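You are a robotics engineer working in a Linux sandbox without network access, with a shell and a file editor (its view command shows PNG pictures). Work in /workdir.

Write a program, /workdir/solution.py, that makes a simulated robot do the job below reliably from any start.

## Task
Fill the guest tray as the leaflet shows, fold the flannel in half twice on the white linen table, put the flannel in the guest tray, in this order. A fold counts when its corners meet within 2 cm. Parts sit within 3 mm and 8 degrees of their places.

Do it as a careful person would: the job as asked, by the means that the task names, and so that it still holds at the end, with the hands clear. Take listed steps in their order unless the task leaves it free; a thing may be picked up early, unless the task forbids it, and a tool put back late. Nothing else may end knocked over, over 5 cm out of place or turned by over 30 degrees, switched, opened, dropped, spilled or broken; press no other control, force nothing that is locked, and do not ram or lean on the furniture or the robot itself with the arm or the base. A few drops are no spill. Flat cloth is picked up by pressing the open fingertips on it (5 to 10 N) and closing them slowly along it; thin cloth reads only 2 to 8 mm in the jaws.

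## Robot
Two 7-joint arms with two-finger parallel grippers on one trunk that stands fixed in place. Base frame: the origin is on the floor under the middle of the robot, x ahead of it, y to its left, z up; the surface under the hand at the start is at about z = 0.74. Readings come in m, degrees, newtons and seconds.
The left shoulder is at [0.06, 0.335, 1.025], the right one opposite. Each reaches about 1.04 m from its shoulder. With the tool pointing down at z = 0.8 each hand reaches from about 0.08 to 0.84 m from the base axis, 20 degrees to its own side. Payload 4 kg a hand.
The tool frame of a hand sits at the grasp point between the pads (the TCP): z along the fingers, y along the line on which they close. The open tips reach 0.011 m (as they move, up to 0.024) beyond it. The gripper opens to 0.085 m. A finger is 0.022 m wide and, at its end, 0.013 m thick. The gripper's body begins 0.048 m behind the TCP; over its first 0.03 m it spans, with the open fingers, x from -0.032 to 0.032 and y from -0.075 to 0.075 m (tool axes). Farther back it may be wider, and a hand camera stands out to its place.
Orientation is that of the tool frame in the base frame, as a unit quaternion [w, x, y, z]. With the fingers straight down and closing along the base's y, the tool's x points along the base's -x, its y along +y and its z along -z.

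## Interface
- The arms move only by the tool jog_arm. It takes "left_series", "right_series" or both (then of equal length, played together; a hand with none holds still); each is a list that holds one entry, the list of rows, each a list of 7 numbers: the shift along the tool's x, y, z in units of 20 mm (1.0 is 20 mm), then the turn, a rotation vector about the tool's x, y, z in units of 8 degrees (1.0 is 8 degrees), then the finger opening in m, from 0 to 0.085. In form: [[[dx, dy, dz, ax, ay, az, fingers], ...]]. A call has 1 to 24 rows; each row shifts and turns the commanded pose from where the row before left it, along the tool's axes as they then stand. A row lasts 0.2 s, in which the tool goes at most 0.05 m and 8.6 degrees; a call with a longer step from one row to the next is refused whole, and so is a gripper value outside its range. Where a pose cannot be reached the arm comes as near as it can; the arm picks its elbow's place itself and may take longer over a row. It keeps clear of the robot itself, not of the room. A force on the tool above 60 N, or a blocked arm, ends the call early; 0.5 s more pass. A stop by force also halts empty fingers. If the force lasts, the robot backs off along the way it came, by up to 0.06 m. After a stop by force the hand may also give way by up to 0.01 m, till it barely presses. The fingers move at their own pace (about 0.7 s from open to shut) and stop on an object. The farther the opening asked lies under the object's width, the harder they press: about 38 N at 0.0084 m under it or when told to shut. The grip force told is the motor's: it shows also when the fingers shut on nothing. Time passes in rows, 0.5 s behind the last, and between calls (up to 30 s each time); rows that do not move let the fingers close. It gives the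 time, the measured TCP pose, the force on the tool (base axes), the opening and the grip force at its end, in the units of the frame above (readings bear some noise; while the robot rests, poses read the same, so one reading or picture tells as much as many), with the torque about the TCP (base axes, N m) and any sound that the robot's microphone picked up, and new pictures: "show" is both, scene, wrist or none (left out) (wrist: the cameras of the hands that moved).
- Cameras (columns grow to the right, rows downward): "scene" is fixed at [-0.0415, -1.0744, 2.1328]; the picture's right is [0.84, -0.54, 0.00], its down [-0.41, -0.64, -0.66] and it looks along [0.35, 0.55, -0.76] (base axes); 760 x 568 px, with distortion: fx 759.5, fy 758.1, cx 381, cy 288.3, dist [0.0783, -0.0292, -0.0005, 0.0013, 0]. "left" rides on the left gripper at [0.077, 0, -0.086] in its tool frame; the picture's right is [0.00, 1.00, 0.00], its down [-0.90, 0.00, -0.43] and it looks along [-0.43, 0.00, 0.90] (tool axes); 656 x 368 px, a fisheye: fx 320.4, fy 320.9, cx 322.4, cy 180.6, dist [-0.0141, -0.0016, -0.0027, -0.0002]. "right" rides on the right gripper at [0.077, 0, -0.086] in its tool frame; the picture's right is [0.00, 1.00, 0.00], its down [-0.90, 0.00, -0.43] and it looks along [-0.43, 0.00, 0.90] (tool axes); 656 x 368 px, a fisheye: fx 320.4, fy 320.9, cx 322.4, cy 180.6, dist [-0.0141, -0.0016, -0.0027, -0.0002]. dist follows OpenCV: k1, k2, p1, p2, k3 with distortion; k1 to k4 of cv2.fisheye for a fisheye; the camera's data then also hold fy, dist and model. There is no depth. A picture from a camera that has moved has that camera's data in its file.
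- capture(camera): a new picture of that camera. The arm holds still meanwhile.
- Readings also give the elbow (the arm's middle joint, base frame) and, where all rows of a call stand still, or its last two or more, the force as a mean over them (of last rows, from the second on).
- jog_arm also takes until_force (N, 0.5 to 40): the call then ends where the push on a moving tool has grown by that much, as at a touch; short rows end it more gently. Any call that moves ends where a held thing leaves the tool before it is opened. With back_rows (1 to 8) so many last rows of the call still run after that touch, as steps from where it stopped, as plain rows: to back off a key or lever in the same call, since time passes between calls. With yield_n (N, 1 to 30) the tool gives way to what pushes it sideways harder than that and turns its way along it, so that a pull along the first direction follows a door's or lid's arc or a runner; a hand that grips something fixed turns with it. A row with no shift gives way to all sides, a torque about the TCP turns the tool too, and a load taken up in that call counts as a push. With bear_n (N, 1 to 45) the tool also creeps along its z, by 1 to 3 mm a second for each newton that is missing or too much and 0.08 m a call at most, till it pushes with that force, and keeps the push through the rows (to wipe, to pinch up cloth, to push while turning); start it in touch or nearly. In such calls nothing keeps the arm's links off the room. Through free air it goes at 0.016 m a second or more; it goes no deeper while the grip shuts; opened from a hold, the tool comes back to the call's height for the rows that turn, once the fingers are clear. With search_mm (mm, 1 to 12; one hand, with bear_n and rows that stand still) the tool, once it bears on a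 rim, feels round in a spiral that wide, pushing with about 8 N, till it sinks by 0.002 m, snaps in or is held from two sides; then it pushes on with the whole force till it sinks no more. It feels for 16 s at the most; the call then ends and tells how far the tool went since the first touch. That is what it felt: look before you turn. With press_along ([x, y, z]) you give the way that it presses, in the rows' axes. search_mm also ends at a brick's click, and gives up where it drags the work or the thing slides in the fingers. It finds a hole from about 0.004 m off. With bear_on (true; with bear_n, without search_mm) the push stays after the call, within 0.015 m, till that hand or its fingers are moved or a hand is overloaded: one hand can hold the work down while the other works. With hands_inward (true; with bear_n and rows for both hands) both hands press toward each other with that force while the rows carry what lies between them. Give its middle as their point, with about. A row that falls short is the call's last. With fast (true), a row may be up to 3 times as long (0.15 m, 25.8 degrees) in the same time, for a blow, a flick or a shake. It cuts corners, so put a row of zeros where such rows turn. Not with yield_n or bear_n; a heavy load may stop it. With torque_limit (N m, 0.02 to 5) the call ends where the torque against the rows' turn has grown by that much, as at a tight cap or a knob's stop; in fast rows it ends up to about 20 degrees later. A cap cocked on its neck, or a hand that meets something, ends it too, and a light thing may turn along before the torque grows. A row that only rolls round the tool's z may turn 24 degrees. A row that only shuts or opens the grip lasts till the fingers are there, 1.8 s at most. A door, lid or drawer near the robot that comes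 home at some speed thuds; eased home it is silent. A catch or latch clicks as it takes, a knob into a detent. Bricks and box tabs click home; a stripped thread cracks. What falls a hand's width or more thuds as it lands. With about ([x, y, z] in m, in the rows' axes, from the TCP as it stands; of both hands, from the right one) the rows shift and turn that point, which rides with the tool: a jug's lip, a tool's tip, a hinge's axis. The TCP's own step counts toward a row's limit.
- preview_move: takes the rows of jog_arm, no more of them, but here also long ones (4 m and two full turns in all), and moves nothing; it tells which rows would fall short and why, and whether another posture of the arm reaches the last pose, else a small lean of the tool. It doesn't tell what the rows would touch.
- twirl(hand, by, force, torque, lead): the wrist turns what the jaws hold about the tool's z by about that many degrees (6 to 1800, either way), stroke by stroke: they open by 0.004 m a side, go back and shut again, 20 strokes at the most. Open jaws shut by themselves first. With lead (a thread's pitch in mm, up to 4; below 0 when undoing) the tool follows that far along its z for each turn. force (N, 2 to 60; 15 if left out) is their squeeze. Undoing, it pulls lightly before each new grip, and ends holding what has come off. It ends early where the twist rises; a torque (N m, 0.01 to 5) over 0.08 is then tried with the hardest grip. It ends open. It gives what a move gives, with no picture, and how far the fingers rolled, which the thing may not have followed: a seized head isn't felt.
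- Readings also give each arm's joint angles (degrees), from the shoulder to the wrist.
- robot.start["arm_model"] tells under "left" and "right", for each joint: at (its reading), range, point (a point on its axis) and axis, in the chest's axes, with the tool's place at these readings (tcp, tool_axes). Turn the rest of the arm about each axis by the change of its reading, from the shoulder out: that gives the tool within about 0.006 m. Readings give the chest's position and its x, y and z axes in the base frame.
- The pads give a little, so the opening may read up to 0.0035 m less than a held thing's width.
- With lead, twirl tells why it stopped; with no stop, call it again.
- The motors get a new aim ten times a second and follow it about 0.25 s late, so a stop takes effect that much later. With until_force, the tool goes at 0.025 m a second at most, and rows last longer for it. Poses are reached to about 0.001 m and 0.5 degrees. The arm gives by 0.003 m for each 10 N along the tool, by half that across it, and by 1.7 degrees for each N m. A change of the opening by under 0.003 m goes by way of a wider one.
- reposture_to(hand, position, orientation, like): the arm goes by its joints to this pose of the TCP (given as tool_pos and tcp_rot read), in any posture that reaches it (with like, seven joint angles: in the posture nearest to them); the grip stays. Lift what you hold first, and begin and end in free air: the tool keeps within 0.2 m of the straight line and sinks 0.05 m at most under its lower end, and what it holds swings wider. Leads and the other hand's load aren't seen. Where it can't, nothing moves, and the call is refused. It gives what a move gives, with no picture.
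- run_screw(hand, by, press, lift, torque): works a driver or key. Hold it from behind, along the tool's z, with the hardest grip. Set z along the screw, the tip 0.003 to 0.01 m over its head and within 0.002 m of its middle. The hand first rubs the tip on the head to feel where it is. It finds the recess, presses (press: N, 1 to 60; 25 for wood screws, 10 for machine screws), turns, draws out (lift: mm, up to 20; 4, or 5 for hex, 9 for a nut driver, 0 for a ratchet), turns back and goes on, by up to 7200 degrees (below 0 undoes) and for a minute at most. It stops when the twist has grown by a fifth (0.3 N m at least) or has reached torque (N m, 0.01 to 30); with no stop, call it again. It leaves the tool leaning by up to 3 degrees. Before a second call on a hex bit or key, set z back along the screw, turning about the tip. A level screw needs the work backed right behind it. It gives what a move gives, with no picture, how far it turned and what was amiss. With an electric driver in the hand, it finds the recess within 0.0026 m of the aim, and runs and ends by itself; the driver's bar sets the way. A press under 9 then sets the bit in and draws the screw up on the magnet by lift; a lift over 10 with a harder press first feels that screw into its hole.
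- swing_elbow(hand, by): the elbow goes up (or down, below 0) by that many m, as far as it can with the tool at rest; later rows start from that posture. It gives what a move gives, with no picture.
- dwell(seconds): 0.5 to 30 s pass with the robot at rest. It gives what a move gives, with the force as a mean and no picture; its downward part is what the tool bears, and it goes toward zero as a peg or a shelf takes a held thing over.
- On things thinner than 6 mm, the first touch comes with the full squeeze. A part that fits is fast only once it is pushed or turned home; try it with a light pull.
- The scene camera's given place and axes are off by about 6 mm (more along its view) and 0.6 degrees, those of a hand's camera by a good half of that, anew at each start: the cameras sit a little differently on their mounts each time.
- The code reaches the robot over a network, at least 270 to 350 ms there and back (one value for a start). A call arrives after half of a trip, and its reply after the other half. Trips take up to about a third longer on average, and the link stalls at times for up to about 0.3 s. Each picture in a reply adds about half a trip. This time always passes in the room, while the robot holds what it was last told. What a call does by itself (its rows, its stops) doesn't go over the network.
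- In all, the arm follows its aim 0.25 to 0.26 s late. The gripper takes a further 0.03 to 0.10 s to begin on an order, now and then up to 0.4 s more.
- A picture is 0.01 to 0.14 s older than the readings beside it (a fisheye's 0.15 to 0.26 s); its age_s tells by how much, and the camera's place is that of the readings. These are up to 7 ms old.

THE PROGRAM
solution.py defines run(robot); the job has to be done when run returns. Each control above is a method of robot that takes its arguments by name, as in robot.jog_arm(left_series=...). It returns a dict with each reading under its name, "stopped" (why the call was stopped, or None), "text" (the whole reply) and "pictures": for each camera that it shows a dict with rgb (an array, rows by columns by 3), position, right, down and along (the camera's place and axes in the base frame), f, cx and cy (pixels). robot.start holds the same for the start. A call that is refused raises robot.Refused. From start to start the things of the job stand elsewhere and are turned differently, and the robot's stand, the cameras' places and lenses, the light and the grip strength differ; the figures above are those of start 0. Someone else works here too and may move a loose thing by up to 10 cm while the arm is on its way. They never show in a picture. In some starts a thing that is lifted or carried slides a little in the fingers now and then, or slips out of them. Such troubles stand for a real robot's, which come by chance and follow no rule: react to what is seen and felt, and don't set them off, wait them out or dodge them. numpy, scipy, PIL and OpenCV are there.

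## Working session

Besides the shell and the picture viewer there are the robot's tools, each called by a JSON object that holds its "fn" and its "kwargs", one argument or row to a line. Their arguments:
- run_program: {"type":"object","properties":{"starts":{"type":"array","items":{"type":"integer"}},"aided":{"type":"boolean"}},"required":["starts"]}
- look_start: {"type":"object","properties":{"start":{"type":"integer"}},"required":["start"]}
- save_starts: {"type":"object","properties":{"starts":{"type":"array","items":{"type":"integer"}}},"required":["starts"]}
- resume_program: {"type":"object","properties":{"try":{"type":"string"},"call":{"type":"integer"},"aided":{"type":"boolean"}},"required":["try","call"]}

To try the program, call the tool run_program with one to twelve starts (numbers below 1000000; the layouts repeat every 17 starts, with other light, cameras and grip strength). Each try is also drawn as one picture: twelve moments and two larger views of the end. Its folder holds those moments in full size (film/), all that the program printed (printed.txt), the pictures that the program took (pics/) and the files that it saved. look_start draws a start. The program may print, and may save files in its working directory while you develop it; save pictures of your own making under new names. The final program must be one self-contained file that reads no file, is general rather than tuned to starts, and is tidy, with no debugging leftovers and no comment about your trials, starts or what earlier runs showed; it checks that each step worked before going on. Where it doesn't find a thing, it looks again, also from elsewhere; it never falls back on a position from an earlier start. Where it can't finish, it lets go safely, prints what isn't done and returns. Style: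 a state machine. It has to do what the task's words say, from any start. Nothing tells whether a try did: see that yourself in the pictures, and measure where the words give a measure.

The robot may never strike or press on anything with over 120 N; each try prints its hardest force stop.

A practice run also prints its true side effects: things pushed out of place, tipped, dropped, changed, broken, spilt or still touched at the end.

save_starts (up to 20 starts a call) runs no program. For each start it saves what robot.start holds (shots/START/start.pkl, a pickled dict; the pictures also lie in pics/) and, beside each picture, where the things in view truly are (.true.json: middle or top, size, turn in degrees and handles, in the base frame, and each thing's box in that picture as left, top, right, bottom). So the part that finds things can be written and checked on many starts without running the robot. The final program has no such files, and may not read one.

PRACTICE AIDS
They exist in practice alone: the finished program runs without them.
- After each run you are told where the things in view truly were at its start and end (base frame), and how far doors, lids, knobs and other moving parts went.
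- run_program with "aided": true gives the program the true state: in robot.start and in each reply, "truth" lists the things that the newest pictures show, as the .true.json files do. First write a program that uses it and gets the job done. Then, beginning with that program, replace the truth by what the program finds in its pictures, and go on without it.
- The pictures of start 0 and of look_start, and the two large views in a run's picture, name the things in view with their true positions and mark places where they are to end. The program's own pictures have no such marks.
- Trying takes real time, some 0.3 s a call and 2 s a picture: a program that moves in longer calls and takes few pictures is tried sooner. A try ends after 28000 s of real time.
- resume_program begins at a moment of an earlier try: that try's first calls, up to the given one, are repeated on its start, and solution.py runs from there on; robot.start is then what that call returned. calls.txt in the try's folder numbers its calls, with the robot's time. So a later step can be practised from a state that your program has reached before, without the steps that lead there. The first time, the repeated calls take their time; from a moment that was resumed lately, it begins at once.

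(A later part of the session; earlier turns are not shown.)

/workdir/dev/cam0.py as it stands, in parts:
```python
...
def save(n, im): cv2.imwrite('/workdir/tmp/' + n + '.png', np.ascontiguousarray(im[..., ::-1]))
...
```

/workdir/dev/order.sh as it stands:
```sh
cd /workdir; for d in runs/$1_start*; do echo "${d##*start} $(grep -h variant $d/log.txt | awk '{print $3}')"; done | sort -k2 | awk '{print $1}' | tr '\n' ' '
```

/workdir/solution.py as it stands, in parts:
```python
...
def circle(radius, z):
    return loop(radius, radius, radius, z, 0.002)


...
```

```bash
cd /workdir && cat dev/p3_view.py dev/p6_scene.py dev/p7_motion.py
```

```text
# ---------------------------------------------------------------------------
# Pictures
# ---------------------------------------------------------------------------

# Hue, its spread, the least saturation and the greatest brightness.
COLOURS = {"wood": (61, 6.5, 0.3, 2.0), "yellow": (76, 8.5, 0.42, 2.0), "orange": (53.5, 6.5, 0.4, 2.0),
           "brown": (45, 10, 0.16, 0.55), "pink": (26, 16, 0.12, 2.0), "green": (156, 22, 0.14, 2.0),
           "teal": (-151, 14, 0.3, 2.0), "blue": (-115, 16, 0.2, 2.0)}


def gaze(target, facing, distance, slant=0.0):
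    """The tool pose whose camera looks at `target`; `slant` swings the look towards `facing`."""
    R = pointing(facing, np.degrees(np.arcsin(-CAMERA_AXIS[0])) + slant)
    return Pose(np.asarray(target) - R @ (distance * CAMERA_AXIS + CAMERA), R)


class Camera:
    """What is learnt about one hand camera: how it sits on its mount, and its colour cast."""

    def __init__(self):
        self.mount = np.zeros(6)
        self.white = None


def nudge(step):
    """The small motion given by a shift and a rotation vector."""
    return Pose(step[:3], Rotation.from_rotvec(step[3:]).as_matrix())


class Sheet:
    """A raster on the table: rows run along x, columns along y."""

    def __init__(self, low, high, cell):
        self.low, self.cell = np.array(low[:2]), cell
        self.xy = np.stack(np.meshgrid(*(np.arange(a, b, cell) for a, b in zip(low[:2], high[:2])), indexing="ij"), -1)

    def points(self, height):
        return np.dstack([self.xy, np.full(self.xy.shape[:2], TABLE + height)])

    def lay(self, views, image_of, height):
        """The views' images as they fall on the plane at `height`, averaged, and where any is seen."""
        total, count = np.zeros((2, *self.xy.shape[:2]), np.float32)
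        for view in views:
            pixels = view.project(self.points(height))
            seen = view.sees(pixels)
            total += seen * view.sample(image_of(view).astype(np.float32), pixels)
            count += seen
        return total / np.maximum(count, 1), count > 0

    def stencil(self, prism, yaw, reach):
        """The distance from the prism's side for the cells around a middle one."""
        ticks = np.arange(-int(reach / self.cell), int(reach / self.cell) + 1) * self.cell
        return distance_to_side(prism, np.stack(np.meshgrid(ticks, ticks, indexing="ij"), -1) @ rot("z", yaw)[:2, :2])


class View:
    """One picture of a hand camera."""

    def __init__(self, picture, camera, tool, opening):
        self.rgb, self.camera, self.tool = np.asarray(picture["rgb"]), camera, tool
        # The place that comes with the picture is offset against the tool's reading, which the hand goes by.
        self.given = Pose(tool(CAMERA), np.array([picture[k] for k in ("right", "down", "along")]).T)
        self.focal = np.array([picture["f"], picture["fy"]])
        self.centre = np.array([picture["cx"], picture["cy"]])
        self.warp = np.r_[np.asarray(picture["dist"])[::-1], 1.0]
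        self.opening = opening
        self.clear = self.clear_of_hand()
        self.tones = self.balanced()

    @property
    def pose(self):
        return self.given * nudge(self.camera.mount)

    def project(self, points, mount=None):
        pose = self.pose if mount is None else self.given * nudge(mount)
        local = pose.inverse()(points)
        radius = np.hypot(local[..., 0], local[..., 1]) + 1e-12
        angle = np.arctan2(radius, local[..., 2])
        bent = angle * np.polyval(self.warp, np.minimum(angle, 1.3) ** 2)
        return local[..., :2] * (bent / radius)[..., None] * self.focal + self.centre

    def silhouette(self, clouds, grow=0):
        """The pixels covered by convex clouds of points."""
        mask = np.zeros(self.rgb.shape[:2], np.uint8)
        for cloud in clouds:
            cv2.fillConvexPoly(mask, cv2.convexHull(np.round(self.project(cloud)).astype(np.int32)), 1)
        return cv2.dilate(mask, np.ones((2 * grow + 1,) * 2, np.uint8)) > 0

    def clear_of_hand(self):
        """The pixels that show the room rather than the hand or the lens's rim."""
        y, tip = self.opening / 2, tip_reach(self.opening)
        clouds = [self.tool(list(product(*box))) for box in hand_boxes(self.opening)[:6]]
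        clouds.append(self.tool(list(product((-0.02, 0.02), (-0.035, 0.035), (-0.052, -0.07)))))
        for side in (-1, 1):
            link = [(x, side * at, z) for x in (-0.019, 0.019) for at, z in
                    ((y, tip - 0.044), (y + 0.014, tip - 0.044), (0.006, -0.077), (0.02, -0.077))]
            clouds.append(self.tool(link))
        rows, columns = np.indices(self.rgb.shape[:2])
        inside = np.hypot(columns - self.centre[0], rows - self.centre[1]) < 315
        inside[:3] = inside[-3:] = False
        return inside & ~self.silhouette(clouds, 4 if self.camera.mount.any() else 14)

    def balanced(self):
        """Brightness, red against green and yellow against blue, with the table's white as (1, 0, 0)."""
        smooth = cv2.GaussianBlur(self.rgb.astype(np.float32), (0, 0), 0.7)
        if self.camera.white is None:
            pixels = self.project(Sheet((0.45, -0.5), (0.78, 0.6), 0.01).points(0.0))
            colours = self.sample(smooth, pixels[self.sees(pixels)])
            white = np.median(colours[colours[:, 2] >= np.percentile(colours[:, 2], 70)], axis=0)
            self.camera.white = white / white.mean()
        red, green, blue = cv2.split(smooth / self.camera.white)
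        level = max(10.0, np.percentile(np.maximum(red, green)[self.clear], 75))
        return np.dstack([(red + green + blue) / 3, red - green, (red + green) / 2 - blue]) / np.float32(level)

    @cached_property
    def colours(self):
        """Hue, saturation and brightness of each pixel."""
        light, reddish, yellowish = cv2.split(cv2.GaussianBlur(self.tones, (0, 0), 1.0))
        return np.degrees(np.arctan2(yellowish, reddish)), np.hypot(reddish, yellowish) / (light + 0.04), light

    def coloured(self, name):
        """The pixels that have the named colour."""
        hue, saturation, light = self.colours
        if name == "white":
            return (saturation < 0.15) & (light > 0.3)
        middle, spread, least, brightest = COLOURS[name]
        return (np.abs(wrap(hue - middle)) < spread) & (saturation > least) & (light < brightest)

    def sample(self, image, pixels):
        flat = pixels.reshape(-1, 2).astype(np.float32)
        padded = np.resize(flat, (-(-len(flat) // 1024), 1024, 2))
        values = cv2.remap(image, padded[..., 0], padded[..., 1], cv2.INTER_LINEAR)
        return values.reshape(-1, *image.shape[2:])[:len(flat)].reshape(pixels.shape[:-1] + image.shape[2:])

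    def sees(self, pixels, mask=None):
        return self.sample((self.clear if mask is None else mask).astype(np.uint8), pixels) > 0


# ---------------------------------------------------------------------------
# What is known of the table
# ---------------------------------------------------------------------------

class Setback(Exception):
    """A step did not turn out as it should."""


class Scene:
    """The places of the table's edge, the tray, the parts and the flannel, kept up to date from views."""

    def __init__(self):
        self.edge = None
        self.tray = None
        self.flannel = None
        self.filled = False
        self.parts = {part.name: part for part in leaflet_parts()}

    def seats(self, part):
        """The poses in which a part is in its place; the lid and the soap go by what holds them."""
        seat = self.tray * Pose(part.seat, rot("z", 90))
        holder = self.holder(part)
        if holder:
            seat = seat.shifted((holder.pose.p - self.tray(holder.seat)) * [1, 1, 0] * (0.5 if part.drop else 1))
        return [seat, seat * Pose(R=rot("z", 180))] if part.oblong else [seat]

    def holder(self, part):
        return next((other for other in self.parts.values()
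                     if other.seat[:2] == part.seat[:2] and other.seat[2] < part.seat[2] and self.seated(other)), None)

    def seated(self, part):
        """Whether the part is known to be in its place; all but the soap are guided there by their seats."""
        def fits(seat):
            miss = part.pose(part.middle) - seat(part.middle)
            return (np.linalg.norm(miss[:2]) < play and abs(miss[2]) < 0.004
                    and (part.pose.angle_to(seat) if part.oblong else part.pose.lean) < 7)

        play = 0.005 if not part.drop else 0.0035 if self.filled else 0.0025
        return part.pose is not None and any(map(fits, self.seats(part)))

    def waiting(self):
        """The parts that are not in their places."""
        return [part for part in self.parts.values() if not self.seated(part)]

    def next_part(self):
        """The part to take next: one that has fallen over, else the leaflet's next; of the bottles, the one that goes farthest."""
        def rank(part):
            return (part.pose.lean < 7, part.step, not self.over_tray(part.pose.p),
                    -np.linalg.norm(self.tray(part.seat) - shoulder("right")))

        return min(self.waiting(), key=rank, default=None)

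    def neighbours(self, part):
        """The parts that may be in the hand's way to a part, the nearest first."""
        distances = {other: np.linalg.norm(other.pose(other.middle) - part.pose(part.middle))
                     for other in self.parts.values() if other is not part and not self.covered(other)}
        return [other for other in sorted(distances, key=distances.get) if distances[other] < 0.08]

    def covered(self, part):
        """Whether another part lies on this one."""
        offsets = [other.pose(other.middle) - part.pose(part.middle) for other in self.parts.values() if other.pose]
        return any(np.linalg.norm(offset[:2]) < 0.025 and offset[2] > 0.005 for offset in offsets)

    def stops(self, part):
        """Free points at which a part can be set down for a while: in the compartment, and the nearest on the table."""
        taken = [other.pose(other.middle)[:2] for other in self.parts.values() if other.pose and other is not part]
        taken += [] if self.flannel is None else list(self.flannel)
        spots = [on_table((self.edge + x, y)) for x, y in product((0.16, 0.24, 0.32), np.arange(-0.56, 0.0, 0.07))]
        spots = sorted((spot for spot in spots if not self.over_tray(spot, 0.06)),
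                       key=lambda spot: np.linalg.norm(spot - part.pose.p))
        return [spot for spot in [self.tray(COMPARTMENT)] + spots
                if all(np.linalg.norm(spot[:2] - xy) > 0.085 for xy in taken)][:5]

    def over_tray(self, point, margin=0.0):
        return bool(np.all(np.abs(self.tray.inverse()(point)[:2]) < TRAY_HALF + margin))

    def in_compartment(self, places):
        """Whether all the places lie within the walls of the flannel's compartment."""
        local = self.tray.inverse()([on_table(xy) for xy in places]) - COMPARTMENT
        return bool(np.all(np.abs(local[:, :2]) < WALL))

    def clouds(self):
        """The bodies of the parts whose places are known."""
        return [part.pose(cloud) for part in self.parts.values() if part.pose for cloud in part.bodies]

    def before(self, views, part, pose):
        """The bodies of the other parts that may hide a part at `pose` in the views."""
        def nearer(other):
            return any(np.linalg.norm(other.pose(other.middle) - view.pose.p) < np.linalg.norm(pose(part.middle) - view.pose.p)
                       for view in views)

        return [other.pose(cloud) for other in self.parts.values() if other.pose and other is not part and nearer(other)
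                for cloud in other.bodies]

    def clutter(self, moving=None):
        clutter = Clutter(self.edge)
        for offset, prism in TRAY_PRISMS:
            clutter.add(self.tray * Pose(offset), [prism], 0.002 if prism.wall else 0.008)
        for part in self.parts.values():
            if part.pose and part is not moving:
                clutter.add(part.pose, part.prisms, 0.008 if moving and part is self.holder(moving) else 0.0)
        return clutter

    def move_tray(self, pose):
        """Notes a new pose of the tray; what is in it has gone along."""
        for part in self.parts.values():
            if self.tray and part.pose and self.over_tray(part.pose.p):
                part.pose = pose * self.tray.inverse() * part.pose
        self.tray = pose

    def find_tray(self, views):
        guess = spot_tray(views)
        if guess is None:
            raise Setback("the tray is not in sight")
        self.move_tray(fit(views, TRAY_EDGES, guess, TURNING, (14, 8, 4)).pose)

    def check_tray(self, views, others=()):
        """Fits the tray anew; the others are what may hide it besides the parts."""
        match = fit(views, TRAY_EDGES, self.tray, TURNING, (8, 4, 2.5, 2), self.clouds() + list(others))
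        if match.share < 0.55 and match.count > 30:
            raise Setback("the tray is not where it was")
        if match.count > 120:
            self.move_tray(match.pose)

    def check_part(self, views, part):
        """Fits a part anew near its known place and tells whether it is there."""
        match = confirm(views, part, part.pose, self.before(views, part, part.pose))
        part.pose = match.pose if match else part.pose
        return match is not None

    def region(self):
        """The corners of the part of the table that things may get to."""
        return np.array([(self.edge, WORKSPACE[0][1]), (self.edge + 0.66, self.tray.p[1] + 0.4)])

    def find_standing(self, views, part):
        """Looks for a part that stands on the table, and notes its pose if there is no doubt about it."""
        part.pose = None
        spots = spot_part(views, part, 0, 0.0, self.region(), self.clouds() + [self.tray(TRAY_BODY)])
        matches = [confirm(views, part, spot, self.before(views, part, spot)) for spot in spots if not self.over_tray(spot.p)]
        best = max(filter(None, matches), key=lambda match: match.share, default=None)
        part.pose = best.pose if best and best.share > 0.6 else None

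    def sightings(self, views, part, region):
        """The poses, of any kind, in which the part shows in the region: the likeliest first, and one for each place."""
        part.pose, options = None, []
        tray = self.tray(TRAY_BODY)[:, :2]
        on_tray = np.array([np.maximum(region[0], tray.min(0)), np.minimum(region[1], tray.max(0))])
        supports = {0.0: region}
        if np.all(on_tray[1] > on_tray[0]):
            supports.update(dict.fromkeys((TRAY_FLOOR, TRAY_DECK, part.seat[2]), on_tray))
        for rest, height in product(part.rests, supports):
            others = (self.clouds() if part.white else []) + ([] if height else [self.tray(TRAY_BODY)])
            for spot in spot_part(views, part, rest, height, supports[height], others):
                for play, bonus in ((0.0, 0.08), (RISING, 0.04), (TIPPING, 0.0)):
                    match = confirm(views, part, spot, self.before(views, part, spot), play)
                    if match and match.share > 0.55:
                        options.append((match.share + bonus + 0.08 * (match.pose.lean < 45), match.pose))
        poses = []
        for _, pose in sorted(options, key=first_of, reverse=True):
            if all(np.linalg.norm(pose(part.middle) - other(part.middle)) > 0.05 for other in poses):
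                poses.append(pose)
        return poses

    def find_flannel(self, views, height=LAYER):
        """Notes the flannel's outline on the table and tells whether it is seen."""
        region = ((self.edge + 0.01, WORKSPACE[0][1]), (self.edge + 0.5, WORKSPACE[1][1]))
        outline = flannel_outline(views, region, self.clouds() + [self.tray(TRAY_BODY)], height)
        self.flannel = self.flannel if outline is None else outline
        return outline is not None


# ---------------------------------------------------------------------------
# Moving
# ---------------------------------------------------------------------------

PARK = {hand: Pose((0.42, 0.5 * side, 1.02), pointing(0)) for hand, side in SIDE.items()}


class Arms:
    """The robot's controls, in terms of poses."""

    def __init__(self, robot):
        self.robot, self.reply = robot, robot.start
        self.cameras = {hand: Camera() for hand in SIDE}
        self.opening = {hand: min(WIDE, self.gap(hand)) for hand in SIDE}

    def tool(self, hand):
        w, x, y, z = self.reply[f"{hand}_tcp_rot"]
        return Pose(self.reply[f"{hand}_tool_pos"], Rotation.from_quat([x, y, z, w]).as_matrix())

    def gap(self, hand):
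        return self.reply[f"{hand}_finger_gap"]

    def joints(self, hand):
        return self.reply[f"{hand}_joint angles"]

    def view(self, hand):
        return View(self.reply["pictures"][hand], self.cameras[hand], self.tool(hand), self.gap(hand))

    def wrench(self, hand):
        return np.array([self.reply[f"{hand}_contact_force"], self.reply[f"{hand}_wrist_torque"]])

    def call(self, control, **arguments):
        try:
            self.reply = getattr(self.robot, control)(**arguments)
        except self.robot.Refused as refusal:
            raise Setback(f"{control} was refused: {refusal}") from None

    def follow(self, ways, step=0.04, still=0, look=False, **options):
        """Moves the hands together through their waypoints and tells whether they got to the end.

        A waypoint is a pose, or a pose and the opening to have on the way to it.
        """
        poses = {hand: self.tool(hand) for hand in ways}
        rows = {hand: [] for hand in ways}
        for points in zip(*ways.values()):
            legs = {}
            for hand, point in zip(ways, points):
                goal, opening = point if isinstance(point, tuple) else (point, self.opening[hand])
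                legs[hand] = (goal.p - poses[hand].p, Rotation.from_matrix(poses[hand].R.T @ goal.R).as_rotvec())
                self.opening[hand] = min(WIDE, opening)
            count = max(1, *(int(np.ceil(max(np.linalg.norm(shift) / step, np.linalg.norm(turn) / np.radians(8))))
                             for shift, turn in legs.values()))
            for (hand, (shift, turn)), _ in product(legs.items(), range(count)):
                local = np.r_[poses[hand].R.T @ shift, turn] / count
                poses[hand] = poses[hand] * nudge(local)
                rows[hand].append(([*(local[:3] / 0.02), *(np.degrees(local[3:]) / 8), self.opening[hand]], poses[hand]))
        for hand in ways:
            rows[hand] += [([0] * 6 + [self.opening[hand]], poses[hand])] * max(still, 3 * look)
        total = len(rows[hand])
        calls = np.array_split(np.arange(total), -(-total // 24))
        for call in calls:
            series = {f"{hand}_series": [[[float(v) for v in rows[hand][i][0]] for i in call]] for hand in ways}
            if look and call is calls[-1]:
                series["show"] = "wrist"
            aims = {hand: rows[hand][call[-1]][1] for hand in ways}
            self.call("jog_arm", **series, **options)
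            astray = any(np.linalg.norm(self.tool(hand).p - aim.p) > 0.012 or self.tool(hand).angle_to(aim) > 4
                         for hand, aim in aims.items())
            if self.reply["stopped"] or (astray and "bear_n" not in options):
                return False
        return True

    def move(self, ways, **options):
        if not self.follow(ways, **options):
            raise Setback(self.reply["stopped"] or "an arm fell short")

    def touch(self, hand, goal, force=3.0, step=0.01):
        """Moves slowly towards `goal` and tells whether something was met on the way."""
        return not self.follow({hand: [goal]}, step=step, until_force=force)

    def settle(self, hand, goal):
        """Trims the hand's place till it is right over or at `goal`."""
        for _ in range(4):
            if np.linalg.norm((self.tool(hand).p - goal.p)[:2]) > 0.0005:
                self.move({hand: [goal]}, still=2)

    def grip(self, hand, opening, still=2, look=False):
        self.follow({hand: [(self.tool(hand), opening)]}, still=still, look=look)

    def bear(self, hand, force, way):
        """Lowers the hand, by `way` or so, till it bears down with `force`."""
        tool = self.tool(hand)
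        self.move({hand: [tool]}, still=3 + int(way / 0.003), bear_n=force, press_along=(-tool.R[2]).tolist())

    def way_to(self, hand, goal, floor=0.0):
        """Waypoints to `goal` that keep the TCP at the height `floor` or above on the way."""
        start = self.tool(hand)
        high = [pose.raised(max(0.0, floor - pose.p[2])) for pose in (start, goal)]
        q = self.joints(hand)
        way = sweep(hand, *high, wrist_roll=q[6] + q[4] * np.cos(np.radians(q[5])))
        return high[:1] * bool(floor > start.p[2]) + way + [goal] * bool(floor > goal.p[2])

    def travel(self, goals, floor=CRUISE + 0.035, opening=None, look=False):
        """Takes the hands to their goals through free air, mending an arm's posture if need be."""
        ways = {hand: self.way_to(hand, goal, floor) for hand, goal in goals.items()}
        length = max(map(len, ways.values()))
        ways = {hand: [(pose, self.opening[hand] if opening is None else opening)
                       for pose in way + way[-1:] * (length - len(way))] for hand, way in ways.items()}
        arrived = self.follow(ways, look=look)
        if self.reply["stopped"]:
            raise Setback(self.reply["stopped"])
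        if any([self.mend_posture(hand, goal, floor, arrived) for hand, goal in goals.items()]) or not arrived:
            self.follow({hand: [goal] for hand, goal in goals.items()}, still=2)
            self.move({hand: [goal] for hand, goal in goals.items()}, look=look)

    def poised(self, hand):
        """Whether the elbow is up and no joint is wound near to its end."""
        return bool(np.all(np.abs(self.joints(hand)) < (110, 180, 65, 180, 125, 180, 165)))

    def mend_posture(self, hand, goal, floor, arrived):
        """Raises a drooping elbow and unwinds a twisted arm; tells whether the arm was moved."""
        if arrived and self.poised(hand):
            return False
        self.call("swing_elbow", hand=hand, by=0.4)
        self.grip(hand, self.opening[hand], still=3)
        if self.poised(hand) and (arrived or self.follow({hand: self.way_to(hand, goal, floor)})):
            return True
        high = goal.raised(max(0.0, floor + 0.05 - goal.p[2]))
        self.follow({hand: [self.tool(hand).raised(max(0.0, floor + 0.05 - self.tool(hand).p[2]))]})
        x, y, z, w = Rotation.from_matrix(high.R).as_quat()
        try:
            self.call("reposture_to", hand=hand, position=high.p.tolist(), orientation=[w, x, y, z],
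                      like=posture(hand, high)[0].tolist())
        except Setback:
            if not arrived:
                raise
        return True
```

```bash
cd /workdir && cat dev/x_log.py dev/x_try.py tmp/exp.py dev/t_top.py dev/f2sum.py; cat dev/data.py
```

```text
# ---- development logging (not part of the final program) ----
import pickle, sys, time, traceback
LOG = open('log.txt', 'w'); REC = []; CUR = {}
def L(*a):
    print('%6.1f' % CUR['job'].arms.reply['t'], *a, file=LOG, flush=True)
def ps(P): return None if P is None else (P.p, P.R)
def mm(v): return '[' + ' '.join('%.1f' % (x * 1e3) for x in v) + ']'
def dg(R): return '[' + ' '.join('%.1f' % x for x in np.degrees(Rotation.from_matrix(R).as_rotvec())) + ']'
_view = Arms.view
def view(self, hand):
    v = _view(self, hand); j = CUR['job']; v.n = len(REC)
    REC.append(dict(hand=hand, pic={k: x for k, x in self.reply['pictures'][hand].items()}, p=v.tool.p, R=v.tool.R, gap=v.opening, t=self.reply['t'],
                    tag=sys._getframe(1).f_code.co_name + '<' + sys._getframe(2).f_code.co_name, state=CUR.get('state'), part=j.part and j.part.name, hold=ps(j.hold), tray=ps(j.scene.tray),
                    poses={n: ps(p.pose) for n, p in j.scene.parts.items()}, truth=self.reply.get('truth'), flannel=j.scene.flannel, folds=j.folds, call=CUR['calls']))
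    L('view', v.n, hand, 'call', CUR['calls']); return v
Arms.view = view
_call = Arms.call
def call(self, control, **k):
    _call(self, control, **k); CUR['calls'] += 1; reply = self.reply; hands = [h for h in SIDE if h + '_series' in k or k.get('hand') == h]
    if control != 'jog_arm': L('  ' + control)
    if reply['stopped'] or any(np.linalg.norm(reply[h + '_contact_force']) > 2.5 for h in hands) or 'short' in reply['text']:
        L('  call', CUR['calls'], (reply['stopped'] or '').split('hand): ')[-1][:28], *['%s %s F%s T%s gap %.1f' % (h[0], mm(self.tool(h).p), list(map(float, reply[h + '_contact_force'])), list(map(float, reply[h + '_wrist_torque'])), self.gap(h) * 1e3) for h in hands])
    TEXT.write('--- %d\n%s\n' % (CUR['calls'], reply['text']))
TEXT = open('texts.txt', 'w'); Arms.call = call
_fit = fit
def fit(views, edges, pose, play, *a, **k):
    m = _fit(views, edges, pose, play, *a, **k); who = sys._getframe(1).f_code.co_name
    if who == 'confirm': who = sys._getframe(2).f_code.co_name
    if who not in ('sightings', 'find_standing', '<listcomp>'):
        fr = k.get('frame') or Pose(pose.p)
        d = fr.inverse() * m.pose * pose.inverse() * fr
        name = 'tray' if edges is TRAY_EDGES else next((n for n, p in CUR['job'].scene.parts.items() if p.edges[1:] and p.edges[1] is edges[-1] or p.edges is edges), '?')
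        L('  fit', who, name, [getattr(v, 'n', None) for v in views], 'share %.2f n %d' % (m.share, m.count), 'd', mm(d.p), dg(d.R))
    return m
def traced(name):
    f = getattr(Job, name)
    def g(self, *a):
        CUR['state'] = name; L(name.upper(), 'call', CUR['calls'])
        try: r = f(self, *a)
        except Setback as e:
            L('SETBACK', e); raise
        if name == 'assess':
            q = self.quad; L('  quad', self.folds, mm(q.centre), mm(q.sides), 'yaw %.1f blunt 0 ragged %.1f area %.2f' % (q.yaw, q.raggedness * 1e3, cv2.contourArea(self.scene.flannel.astype(np.float32)) / FLANNEL ** 2), r.name)
        if name == 'assess' and self.folds == 2:
            inside = self.scene.over_tray(on_table(q.centre)); REC[-1]['target'] = on_table(q.centre, .012 + .006 * inside); REC[-1]['state'] = 'tray' if inside else r.name.lower()
        if name == 'choose' and r is State.PICK:
            c = self.carry; L('  plan', self.part.name, c.hand, 'price %.1f tilt %.0f' % (c.price, 180 - c.pick.lean), '>%.0f' % (180 - c.place.lean), 'w %.3f lean %.0f>%.0f' % (c.width, self.part.pose.lean, c.goal.lean), 'facing %.0f>%.0f' % (facing_of(c.pick), facing_of(c.place)), 'from', mm(self.part.pose.p), 'to', mm(c.goal.p))
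        return r
    setattr(Job, name, g)
for s in State:
    if hasattr(Job, s.name.lower()): traced(s.name.lower())
_sightings = Scene.sightings
def sightings(self, views, part, region):
    t0 = time.process_time(); r = _sightings(self, views, part, region)
    L('  sightings', part.name, [v.n for v in views], '%.0fs' % (time.process_time() - t0), *['%s lean %.0f' % (mm(p(part.middle)), p.lean) for p in r[:3]]); return r
Scene.sightings = sightings
_rub = Job.rub
def rub(self, hand, *a, **k):
    try: _rub(self, hand, *a, **k)
    finally: L('  pinch', hand, 'gap %.1f' % (self.arms.gap(hand) * 1e3), 'tip', mm(self.arms.tool(hand)((0, 0, .024))))
Job.rub = rub
def run(robot):
    j = CUR['job'] = Job(robot); CUR['calls'] = 0
    try: globals().get('dev_run', Job.run)(j)
    except Exception as e:
        traceback.print_exc(file=LOG); LOG.flush(); print('EXC', repr(e)[:150])
    finally:
        for r in REC: r['pic']['rgb'] = cv2.imencode('.png', np.asarray(r['pic']['rgb']))[1]
        pickle.dump(dict(views=REC, cams={h: (c.mount, c.white) for h, c in j.arms.cameras.items()}, tray=ps(j.scene.tray), edge=j.scene.edge), open('rec.pkl', 'wb'))
def counter():
    import fcntl
    with open('/workdir/tmp/variant.txt', 'r+') as f:
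        fcntl.flock(f, fcntl.LOCK_EX); n = int(f.read()); f.seek(0); f.write(str(n + 1)); return n
def until(job, state, stop, most=14):
    for _ in range(most):
        if state in (stop, State.DONE): break
        try: state = getattr(job, state.name.lower())()
        except Setback as e: job.free_hands(); state = State.ASSESS
    return state is stop
def side_peek(job, target, facing, tag, slants=(35, 45, 55)):
    opts = [(strain(h, gaze(target, facing + t, .2, s)) + abs(t) / 50 + abs(s - 55) / 30, h, facing + t, s) for h in SIDE for t in (-60, -30, 0, 30, 60) for s in slants]
    _, h, f, s = min(opts); job.park(OTHER[h]); CUR['state'] = tag
    try: job.look_from({h: gaze(target, f, .2, s)}); REC[-1]['peek'] = target
    except Setback as e: L(tag, e)
def snap(job, tag, *hands):
    job.arms.follow({h: [job.arms.tool(h)] for h in hands}, look=True); CUR['state'] = tag
    return [job.arms.view(h) for h in hands]
def corner_peek(job, tag, side):
    cs = job.quad.corners; a, b = sorted((cs[[0, 3]].mean(0), cs[[1, 2]].mean(0)), key=lambda e: e[1] * side); out = unit(b - a); c = max(cs, key=lambda c: c @ (out + [1, 0]))
    z = TRAY_FLOOR * job.scene.over_tray(on_table(job.quad.centre)) + .007
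    opts = [(strain(h, g) + abs(t) / 100, h, g) for h in SIDE for t in (-60, -30, 0, 30, 60) for g in [gaze(on_table(c - .035 * out - [.03, 0], z), azimuth(-out) + t, .19, 22)]]
    _, h, g = min(opts, key=first_of); job.park(OTHER[h]); CUR['state'] = tag
    try: job.look_from({h: g}); REC[-1]['corner'] = (on_table(c, z), out)
    except Setback as e: L(tag, e)
def span_beside(outline, point, along, aside):
    """The outline's extent along a direction, a few centimetres to one side of a point; 0 if it isn't there."""
    on, off = np.array([along, aside]) @ (outline - point).T
    on = on[(off > 0.02) & (off < 0.045)]
    if len(on) < 20:
        return 0.0
    middle = (on.min() + on.max()) / 2
    return np.median(on[on >= middle]) - np.median(on[on <= middle])


def low_peek(job, tag, side):
    cs = job.quad.corners; a, b = sorted((cs[[0, 3]].mean(0), cs[[1, 2]].mean(0)), key=lambda e: e[1] * side); out = unit(b - a); c = max(cs, key=lambda c: c @ (out + [1, 0]))
    z = TRAY_FLOOR * job.scene.over_tray(on_table(job.quad.centre)) + .007
    opts = [(strain(h, g) + abs(t + 30 * side) / 30 + (60 - s) / 8, h, g) for h in SIDE for t in range(-60, 61, 15) for s in (35, 45, 55, 60) for g in [gaze(on_table(c - .02 * out - [.02, 0], z), azimuth(-out) + t, .22 + (s - 35) / 400, s)]]
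    p, h, g = min(opts, key=first_of); job.park(OTHER[h]); CUR['state'] = tag
    try:
        if np.isfinite(p): job.look_from({h: g}); REC[-1]['corner'] = (on_table(c, z), out); job.park(h)
    except Setback as e: L(tag, e)
def far_peek(job, tag, side, turn=0):
    cs = job.quad.corners; a, b = sorted((cs[[0, 3]].mean(0), cs[[1, 2]].mean(0)), key=lambda e: e[1] * side); out = unit(b - a); c = max(cs, key=lambda c: c @ (out + [1, 0]))
    z = TRAY_FLOOR * job.scene.over_tray(on_table(job.quad.centre)); far = -side * leftward(out)
    def pose(f):
        R = pointing(f, 0); return Pose(on_table(c - .008 * out - .005 * far + .125 * heading(f)[:2], .135 + z) - R @ CAMERA, R)
    want = azimuth(far) + turn * side
    opts = [(strain(h, pose(want + t)) + strain(h, pose(want + t).raised(.15)) + abs(t) / 10, h, pose(want + t)) for h in SIDE for t in range(-30, 31, 10)]
    p, h, g = min(opts, key=first_of); job.park(OTHER[h]); CUR['state'] = tag
    try:
        if np.isfinite(p):
            job.arms.travel({h: g.raised(.12)}, opening=WIDE); job.arms.follow({h: [g]}, look=True); job.arms.view(h); REC[-1]['corner'] = (on_table(c, .007 + z), out); job.arms.follow({h: [g.raised(.15)]})
    except Setback as e: L(tag, e)
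_site = Job.work_site
Job.side = lambda self: CUR['side']
Job.work_site = lambda self: _site(self) + .06 * (CUR['side'] < 0)
def dev_run(job):
    n = counter(); side = CUR['side'] = [1, -1][n % 2]; L('variant', 'S%d' % side)
    job.survey()
    if not until(job, State.ASSESS, State.FOLD_ONCE, 8): return
    job.fold_once(); job.assess(); corner_peek(job, 'out1', side); corner_peek(job, 'in1', -side)
    job.fold_again(); s = job.assess(); corner_peek(job, 'table', side); far_peek(job, 'far', side, 25)
    OUTLINES[2] = (OUTLINES[2][0], .03, .03)
    if side > 0 and until(job, State.ASSESS, State.INSPECT, 8): corner_peek(job, 'tray', 1); far_peek(job, 'fartray', side, 25)
from data import *
def patch(v,c,out,far,h,cell=.0005):
    t=np.arange(-.06,.012,cell); P=c[:2]+t[:,None,None]*far+t[None,:,None]*out
    return t,v.sample(v.rgb.astype(np.float32)[...,:2].mean(-1),v.project(np.dstack([P,np.full(P.shape[:2],c[2]+h)])))
def first(L,t,a,b,thr):
    G=np.abs(np.gradient(cv2.GaussianBlur(L,(0,0),1.0,sigmaY=3),axis=1))*2
    G=G[(t>a)&(t<b)]; peak=(G>thr)&(G>=np.roll(G,-1,1))&(t>-.04)
    return np.median(t[np.argmax(peak,1)]),G
rows=[]
for a in sys.argv[2:]:
  run,sts=a.split(':')
  for st in sts.split(','):
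    R=Rec(run,st)
    for n,r in enumerate(R.v):
        if r['state'] not in sys.argv[1].split(',') or 'corner' not in r: continue
        c,out=map(np.array,r['corner']); c[2]-=.007; far=np.array([out[1],-out[0]]); far*=np.sign(far[0]); ims=[]
        k=max(i for i in range(n) if R.v[i]['state'] in('assess','tray','slide','stow','unfold'))
        for v in (R.view(n),R.view(k)):
            t,I=patch(v,c,out,far,.017); L=np.log(I+5)
            g=np.hypot(*np.gradient(cv2.GaussianBlur(L,(0,0),1.2)))*2
            for x in (I/np.percentile(I,60)*170, g/.12*255):
                im=cv2.cvtColor(np.clip(x,0,255).astype(np.uint8)[::-1,::-1],cv2.COLOR_GRAY2RGB); rows.append(cv2.resize(im,(172,172)))
        cv2.putText(rows[-4],f'{st} {r["state"]}',(3,12),0,.45,(255,0,255),1)
save('a',grid(rows,8))
import sys,re,glob,numpy as np
# usage: f2sum.py RUN starts... : per second fold, where crease and outline end are (mm from the strip's middle, towards the staying end)
for st in sys.argv[2:]:
    q1=None; pin=None
    for l in open(f'/workdir/runs/{sys.argv[1]}_start{st}/log.txt'):
        f=[float(x) for x in re.findall(r'-?\d+\.\d+',l)]
        if ' quad 1' in l: q1=f; pin=None
        if ' pinch ' in l and q1 and pin is None: pin=(l.split()[2],f)
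        if ' quad 2' in l and q1 and pin:
            s=np.sign(f[2]-q1[2]); L=(q1[3]+q1[5])/2; l2=(f[3]+f[5])/2; m=s*(f[2]-q1[2])
            print(st,'%+d'%s,pin[0][0],'gap %.1f'%pin[1][1],'len %.0f'%L,'tip %.0f'%(s*(pin[1][3]-q1[2])+L/2),'crease %.0f'%(m-l2/2),'end %+.0f'%(m+l2/2-L/2),'dx %+.0f'%(f[1]-q1[1]),'dyaw %+.1f'%(s*(f[7]-q1[7])),f[3:7],'x %.0f y %.0f'%(q1[1],q1[2])); q1=None
import sys,glob,pickle,time; sys.path.insert(0,'/workdir/dev')
from cam0 import truth, save, grid
from sol import *
NAMES={'green bottle':'small lotion bottle','blue bottle':'small conditioner bottle','orange bottle':'small shampoo bottle','jar':'cotton pad jar','lid':'jar lid','tumbler':'rinsing tumbler','dish':'guest soap dish','soap':'guest soap'}
def views(i, run='02[12]', cams=None):
    log=pickle.load(open(glob.glob(f'/workdir/runs/{run}_start{i}/views.pkl')[0],'rb'))
    cams=cams or {h:Camera() for h in SIDE}
    return {(e['tag'],e['hand'][0]):View(e['pic'],cams[e['hand']],Pose(e['p'],e['R']),e['gap']) for e in log},cams
def true_tray(i):
    t=truth(i%17)['guest tray']; return upright(t['centre'],t['yaw']+90)
def true_part(i,name):
    t=truth(i%17)[NAMES[name]]; return upright(t['centre'],t['yaw'])
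def bright(im): return np.clip(im*min(3,215/np.percentile(im,95)),0,255).astype(np.uint8)
def calibrated(i):
    p,R,cs=pickle.load(open('/workdir/tmp/calib.pkl','rb'))[i]; cams={h:Camera() for h in SIDE}
    for h in cams: cams[h].mount,cams[h].white=cs[h]
    return views(i,cams=cams)[0],cams,Pose(p,R)
def overlay(v,edges,pose,half=40,zoom=3,centre=None,reach=3,others=()):
    c=v.project(pose(edges[0].points.mean(0)) if centre is None else centre)
    im=cv2.resize(cv2.getRectSubPix(bright(v.rgb),(2*half,2*half),tuple(map(float,c))),None,fx=zoom,fy=zoom,interpolation=cv2.INTER_CUBIC)
    f=edge_points(v,edges,pose,v.silhouette(others,3),reach)
    if f:
        to=lambda q:tuple(np.round((q-c+half)*zoom-.5).astype(int).tolist())
        for q,a,ok in zip(v.project(pose(f[0])),f[2],f[3]):
            cv2.circle(im,to(q),1,(255,0,0),-1)
            if ok: cv2.circle(im,to(a),0,(0,255,0),-1)
    return im
class Rec:
    def __init__(s,run,start):
        s.dir=sorted(glob.glob(f'/workdir/runs/{run}*_start{start}'))[-1]; d=pickle.load(open(s.dir+'/rec.pkl','rb')); s.d=d; s.v=d['views']; s.edge=d['edge']
        s.cams={h:Camera() for h in SIDE}
        for h in SIDE: s.cams[h].mount,s.cams[h].white=d['cams'][h]
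    def view(s,n):
        r=s.v[n]; pic=dict(r['pic']); pic['rgb']=cv2.imdecode(pic['rgb'],1)
        return View(pic,s.cams[r['hand']],Pose(r['p'],r['R']),r['gap'])
    def scene(s,n):
        r=s.v[n]; S=Scene(); S.edge=s.edge; S.tray=r['tray'] and Pose(*r['tray'])
        for k,p in r['poses'].items(): S.parts[k].pose=p and Pose(*p)
        return S
def draw(v,sets,reach=3,text=''):
    im=bright(v.rgb).copy()
    for edges,pose,others in sets:
        f=edge_points(v,edges,pose,v.silhouette(others,3),reach)
        if f:
            for q,a,ok in zip(v.project(pose(f[0])),f[2],f[3]):
                cv2.circle(im,tuple(np.round(q).astype(int).tolist()),1,(0,255,0) if ok and np.linalg.norm(a-q)<1.3 else (255,0,0),-1)
    cv2.putText(im,text,(3,14),0,.5,(255,0,255),1); return im
def recal(R):
    for h in SIDE:
        vs=[R.view(n) for n in range(11) if R.v[n]['hand']==h]
        m=fit(vs,TRAY_EDGES,Pose(*R.v[12]['tray']),TURNING+[0,0,.002,0,0,0],(6,4,3,2,2),calibrate=True)
    return R
```

```bash
cd /workdir && sh dev/order.sh 061; python3 dev/f2sum.py 061 $(sh dev/order.sh 061); for s in $(sh dev/order.sh 061); do echo $s; grep -E 'quad [12]' runs/061_start$s/log.txt | cut -c1-130; done; sed -n '/^class Pinch\|^Pinch\|^HEM =\|^END\|^BACK\|^PLEAT/p' dev/p2_plan.py; sed -n '/def leaning/,$p' dev/p2_plan.py
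```

```text
216 221 225 229 231 235 214 215 218 226 232 233 216 -1 l gap 7.1 len 268 tip 54 crease -10 end -6 dx +2 dyaw +1.4 [132.1, 133.1, 144.7, 135.6] x 604 y 316
221 -1 l gap 10.5 len 267 tip 52 crease 5 end +19 dx +3 dyaw -0.1 [143.9, 134.4, 151.2, 132.8] x 614 y 347
225 -1 l gap 9.0 len 266 tip 52 crease 0 end +8 dx +3 dyaw -1.9 [135.5, 134.9, 146.8, 135.2] x 698 y 256
229 -1 l gap 8.8 len 267 tip 53 crease 5 end +16 dx -9 dyaw -2.5 [141.3, 132.6, 149.1, 136.8] x 596 y 270
231 -1 l gap 9.3 len 267 tip 53 crease -1 end +8 dx -5 dyaw -0.9 [137.0, 134.6, 148.3, 140.2] x 636 y 316
235 -1 l gap 10.1 len 265 tip 52 crease 12 end +28 dx -7 dyaw +1.4 [145.3, 126.1, 151.5, 139.6] x 607 y 305
214 +1 l gap 8.1 len 268 tip 51 crease -18 end -13 dx +0 dyaw +1.1 [133.5, 132.2, 145.2, 144.6] x 656 y 269
215 +1 l gap 8.8 len 264 tip 50 crease -13 end -10 dx -1 dyaw +1.1 [133.0, 133.6, 138.2, 135.4] x 670 y 189
218 +1 l gap 7.6 len 264 tip 52 crease -11 end -5 dx -2 dyaw +1.6 [131.9, 133.5, 145.2, 135.2] x 600 y 260
226 +1 l gap 9.1 len 269 tip 52 crease -1 end +9 dx +7 dyaw -0.3 [140.6, 137.9, 147.9, 131.7] x 660 y 246
232 +1 l gap 8.5 len 266 tip 51 crease -9 end -6 dx +1 dyaw +2.7 [132.0, 133.5, 140.4, 135.5] x 651 y 192
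233 +1 l gap 8.0 len 268 tip 51 crease -5 end +0 dx +2 dyaw +1.2 [131.2, 132.9, 148.0, 135.4] x 604 y 273
216
 175.3   quad 1 [603.7 315.6] [266.6 130.8 269.7 134.4] yaw 0.7 blunt 0 ragged 7.8 area 0.49 FOLD_AGAIN
 217.8   quad 2 [605.8 256.9] [132.1 133.1 144.7 135.6] yaw -0.7 blunt 0 ragged 4.6 area 0.26 SLIDE
221
 131.9   quad 1 [614.5 347.3] [268.8 131.6 265.5 133.9] yaw 1.5 blunt 0 ragged 3.1 area 0.50 FOLD_AGAIN
 175.6   quad 2 [617.7 268.8] [143.9 134.4 151.2 132.8] yaw 1.6 blunt 0 ragged 5.0 area 0.27 SLIDE
225
 131.7   quad 1 [698.3 255.5] [267.2 131.8 264.9 133.3] yaw 0.5 blunt 0 ragged 3.3 area 0.49 FOLD_AGAIN
 173.9   quad 2 [701.1 184.6] [135.5 134.9 146.8 135.2] yaw 2.4 blunt 0 ragged 3.1 area 0.27 SLIDE
229
 133.5   quad 1 [596.1 269.7] [266.2 128.6 267.3 136.1] yaw -4.9 blunt 0 ragged 6.0 area 0.49 FOLD_AGAIN
 176.8   quad 2 [587.0 192.5] [141.3 132.6 149.1 136.8] yaw -2.4 blunt 0 ragged 4.4 area 0.27 SLIDE
231
 130.8   quad 1 [635.9 316.5] [265.6 132.8 268.6 134.2] yaw -4.3 blunt 0 ragged 6.1 area 0.50 FOLD_AGAIN
 172.0   quad 2 [631.0 246.0] [137.0 134.6 148.3 140.2] yaw -3.4 blunt 0 ragged 8.4 area 0.27 SLIDE
235
 165.2   quad 1 [606.7 304.6] [267.4 133.0 262.5 134.5] yaw 0.1 blunt 0 ragged 7.2 area 0.50 FOLD_AGAIN
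 207.2   quad 2 [599.8 218.4] [145.3 126.1 151.5 139.6] yaw -1.3 blunt 0 ragged 12.4 area 0.27 UNFOLD
214
 139.2   quad 1 [655.8 269.0] [261.0 136.0 274.4 129.8] yaw 0.5 blunt 0 ragged 19.8 area 0.49 UNFOLD
 187.7   quad 2 [656.2 320.6] [133.5 132.2 145.2 144.6] yaw 1.6 blunt 0 ragged 8.9 area 0.27 SLIDE
 197.6   quad 2 [655.8 321.1] [133.9 132.0 143.3 145.9] yaw 1.9 blunt 0 ragged 9.3 area 0.27 SLIDE
 226.2   quad 2 [524.1 188.9] [134.5 131.4 144.7 145.8] yaw 4.2 blunt 0 ragged 8.7 area 0.27 STOW
 258.0   quad 2 [531.1 -48.3] [136.0 135.7 147.8 148.0] yaw -0.1 blunt 0 ragged 9.8 area 0.28 INSPECT
215
 130.2   quad 1 [670.2 189.1] [268.8 135.5 259.2 128.8] yaw 2.1 blunt 0 ragged 6.8 area 0.49 FOLD_AGAIN
 178.8   quad 2 [669.5 243.7] [133.0 133.6 138.2 135.4] yaw 3.2 blunt 0 ragged 3.2 area 0.26 SLIDE
 188.2   quad 2 [669.4 244.3] [132.5 133.3 138.4 135.6] yaw 3.2 blunt 0 ragged 2.9 area 0.26 SLIDE
 215.0   quad 2 [697.1 98.8] [132.3 132.4 138.9 136.2] yaw -4.5 blunt 0 ragged 3.5 area 0.26 STOW
 249.8   quad 2 [675.9 -144.1] [136.7 136.1 136.2 138.3] yaw 1.1 blunt 0 ragged 7.0 area 0.26 INSPECT
218
 131.9   quad 1 [600.5 260.2] [268.8 135.8 259.5 128.6] yaw 1.2 blunt 0 ragged 9.3 area 0.49 FOLD_AGAIN
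 197.4   quad 2 [598.2 318.2] [131.9 133.5 145.2 135.2] yaw 2.8 blunt 0 ragged 3.7 area 0.26 SLIDE
 211.2   quad 2 [598.7 318.5] [131.9 133.7 146.4 135.0] yaw 3.1 blunt 0 ragged 4.8 area 0.26 SLIDE
 238.5   quad 2 [506.3 199.9] [130.7 133.1 147.1 135.9] yaw 1.5 blunt 0 ragged 3.8 area 0.26 STOW
 270.7   quad 2 [501.4 -47.5] [133.3 131.3 147.7 141.2] yaw 3.8 blunt 0 ragged 4.3 area 0.27 INSPECT
226
 184.2   quad 1 [659.9 245.5] [264.5 135.1 273.3 132.7] yaw -1.2 blunt 0 ragged 10.5 area 0.50 FOLD_AGAIN
 232.8   quad 2 [666.7 316.4] [140.6 137.9 147.9 131.7] yaw -1.5 blunt 0 ragged 3.3 area 0.27 SLIDE
 242.5   quad 2 [666.4 316.6] [139.7 137.2 147.9 132.8] yaw -1.7 blunt 0 ragged 3.9 area 0.27 SLIDE
 271.4   quad 2 [751.3 120.7] [140.5 136.3 147.3 134.4] yaw -17.7 blunt 0 ragged 4.1 area 0.27 STOW
 303.7   quad 2 [683.7 -120.8] [140.7 138.4 151.9 137.3] yaw -10.8 blunt 0 ragged 4.0 area 0.28 INSPECT
232
 140.9   quad 1 [650.8 191.9] [268.3 136.2 264.4 129.0] yaw -0.7 blunt 0 ragged 8.6 area 0.49 FOLD_AGAIN
 189.7   quad 2 [651.7 250.9] [132.0 133.5 140.4 135.5] yaw 2.0 blunt 0 ragged 3.6 area 0.26 SLIDE
 207.4   quad 2 [652.2 251.2] [131.3 134.3 141.7 136.6] yaw 2.2 blunt 0 ragged 3.5 area 0.26 SLIDE
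 236.2   quad 2 [699.4 100.2] [132.2 132.5 140.5 137.0] yaw -3.7 blunt 0 ragged 3.1 area 0.26 STOW
 271.0   quad 2 [676.9 -139.9] [133.6 131.2 136.7 140.1] yaw 1.3 blunt 0 ragged 7.0 area 0.26 INSPECT
233
 163.7   quad 1 [604.1 272.6] [266.7 135.4 268.9 128.2] yaw -0.5 blunt 0 ragged 7.6 area 0.49 FOLD_AGAIN
 211.1   quad 2 [606.6 337.0] [131.2 132.9 148.0 135.4] yaw 0.7 blunt 0 ragged 3.4 area 0.26 SLIDE
 227.6   quad 2 [606.9 337.2] [131.2 133.4 147.9 133.6] yaw 0.5 blunt 0 ragged 4.9 area 0.26 SLIDE
 254.6   quad 2 [538.6 186.3] [132.0 132.6 147.0 134.8] yaw -10.3 blunt 0 ragged 4.3 area 0.26 STOW
 285.4   quad 2 [483.3 -53.7] [134.9 133.4 148.7 138.4] yaw -12.4 blunt 0 ragged 2.7 area 0.27 INSPECT
Pinch = namedtuple("Pinch", "opening bite step lean force")
HEM = Pinch(0.045, 0.032, 0.0026, 6, 8)       # one layer at its edge
PLEAT = Pinch(0.036, 0.05, 0.0, 0, 7)         # the top layer alone
END = Pinch(0.064, 0.055, 0.0064, 10, 10)     # two layers at their edge
BACK = Pinch(0.07, 0.045, 0.013, 20, 10)      # four layers at their crease
PLEATS = [PLEAT, Pinch(0.042, 0.06, 0.0, 0, 8), Pinch(0.05, 0.07, 0.0, 0, 9)]
def leaning(xy, height, towards, lean, facing, tilt):
    """A tool pose that closes along the azimuth `towards`, the fingertips trailing the hand by the angle `lean`.

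    The camera faces to the left or right of that way (`facing` is 90 or -90).
    """
    R = rot("z", towards) @ rot("y", lean) @ pointing(facing, tilt)
    return Pose(on_table(xy, height) - tip_reach(0.0) * R[:, 2], R)


def hem_stance(hand, xy, height, inward, width, clutter, pitches=range(0, 35, 5)):
    """The easiest pose for a hand that holds a hem, facing the other hand `width` away, its price and its tilt."""
    tilts = [tilt for tilt in range(0, 55, 5) if tilt == 50 or width / 2 > heading(tilt) @ (0.094, -0.1, 0) + 0.017]
    stances = list(product(tilts, pitches))
    tools = [leaning(xy, height, inward, -pitch, -90 * SIDE[hand], tilt) for tilt, pitch in stances]
    prices = pose_prices(hand, tools, clutter, 0.04) + [(abs(tilt - 20) + pitch) / 20 for tilt, pitch in stances]
    best = np.argmin(prices)
    return Stance(prices[best], tools[best], stances[best][0])


def pinching(pinch, edge, inward, facing, tilt):
    """The waypoints for a pinch at a point of the flannel's edge: the inner finger stays and the outer one comes to it."""
    return [(leaning(edge + (pinch.bite - gap / 2) * heading(inward)[:2], 0.0, inward,
                     -min(pinch.lean, np.degrees(pinch.step / (gap + FINGER))), facing, tilt), gap)
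            for gap in np.linspace(pinch.opening, 0, int(pinch.opening / 0.004) + 1)]


def away(towards):
    """The facing (90 or -90) at which a hand that works across the table has its camera away from the robot."""
    return -90 if heading(towards)[1] > 0 else 90


def drawing(way, origin, towards, facing, tilt, lean=0):
    """The waypoints for a way that gives the fingertips' distances from `origin`, their heights and the openings."""
    return [(leaning(origin + on * heading(towards)[:2], height, towards, lean, facing, tilt), opening)
            for on, height, opening in way]


def way_price(hand, way, clutter):
    """The price of the worst among a way's first, middle and last waypoints."""
    return max(pose_prices(hand, [tool], clutter, opening)[0] for tool, opening in (way[0], way[len(way) // 2], way[-1]))
```

```bash
cd /workdir && for r in 050 051 052 053 054 055 056 057 058 059 060 061; do f=$(ls -d runs/${r}_start* | head -1); echo $r $(grep -h -A1 '^ONTO_END' $f/solution.py | md5sum | cut -c1-6) $(grep -h '^END = \|^SHEAR\|^HEM_LOSS\|^TWIST' $f/solution.py | cut -c1-45) $(ls -d runs/${r}_start* | wc -l); done; cat > tmp/t71.py <<'E'
import sys,re,glob,numpy as np
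rows=[]
for run in sys.argv[1:]:
  for d in sorted(glob.glob(f'/workdir/runs/{run}_start*')):
    q1=None; pin=None
    try: lines=open(d+'/log.txt').readlines()
    except: continue
    for l in lines:
        f=[float(x) for x in re.findall(r'-?\d+\.\d+',l)]
        if ' quad 1' in l: q1=f; pin=None
        if ' pinch ' in l and q1 and pin is None: pin=(l.split()[2],f)
        if 'SETBACK' in l or ' quad 0' in l: q1=None
        if ' quad 2' in l and q1 and pin:
            s=np.sign(f[2]-q1[2]); L=(q1[3]+q1[5])/2; l2=(f[3]+f[5])/2; m=s*(f[2]-q1[2])
            rows.append((int(run),int(d.split('start')[1]),s,pin[1][1],L*1,m-l2/2,m+l2/2-L/2,f[1]-q1[1],f[3],f[5],q1[5]-q1[3],pin[0]=='left',pin[1][4])); q1=None
rows=np.array(rows); np.save('/workdir/tmp/f2.npy',rows); print(len(rows))
import cv2
im=np.full((420,840,3),255,np.uint8)
for k,col in enumerate((5,6)):
    for g in range(4,14): cv2.line(im,(420*k+int((g-4)*42),0),(420*k+int((g-4)*42),420),(220,220,220)); cv2.putText(im,str(g),(420*k+int((g-4)*42),415),0,.4,(0,0,0))
    for y in range(-30,40,10): cv2.line(im,(420*k,210-5*y),(420*k+410,210-5*y),(220,220,220) if y else (120,120,120))
    for r in rows: cv2.circle(im,(420*k+int((r[3]-4)*42),int(210-5*r[col])),3,(0,0,255) if r[2]>0 else (255,0,0),-1 if r[0]>=59 else 1)
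cv2.imwrite('/workdir/tmp/a.png',im)
E
python3 tmp/t71.py 055 056 057 058 059 060 061
```

```text
050 7f2d79 END = Pinch(0.06, 0.035, 0.0064, 12, 10) SHEAR = 0.0 12
051 15df9c END = Pinch(0.064, 0.055, 0.0064, 10, 10) SHEAR = 0.01 12
052 2ce41a END = Pinch(0.064, 0.055, 0.0064, 10, 10) SHEAR, OVERLAP, SKEW = 0.013, 0.001, 0.002 12
053 2ce41a END = Pinch(0.064, 0.055, 0.0064, 10, 10) SHEAR, OVERLAP, SKEW = 0.013, 0.001, 0.002 12
054 2ce41a END = Pinch(0.064, 0.055, 0.0064, 10, 10) SHEAR, OVERLAP, SKEW = 0.013, 0.001, 0.002 12
055 2ce41a END = Pinch(0.064, 0.055, 0.0064, 10, 10) SHEAR, OVERLAP, SKEW = 0.013, 0.001, 0.002 12
056 6d6764 END = Pinch(0.064, 0.055, 0.0064, 10, 10) SHEAR, OVERLAP, SKEW = 0.011, -0.002, 0.002 12
057 6d6764 END = Pinch(0.064, 0.055, 0.0064, 10, 10) 12
058 6d6764 END = Pinch(0.064, 0.055, 0.0064, 10, 10) HEM_LOSS = 0.059 SHEAR, TWIST = 0.004, 1.0 12
059 6d6764 END = Pinch(0.064, 0.055, 0.0064, 10, 10) HEM_LOSS = 0.058 SHEAR = 0.008 12
060 6d6764 END = Pinch(0.064, 0.055, 0.0064, 10, 10) HEM_LOSS = 0.058 SHEAR, TWIST = 0.008, 3.4 12
061 6d6764 END = Pinch(0.064, 0.055, 0.0064, 10, 10) HEM_LOSS = 0.058 SHEAR = 0.008 12
88
```

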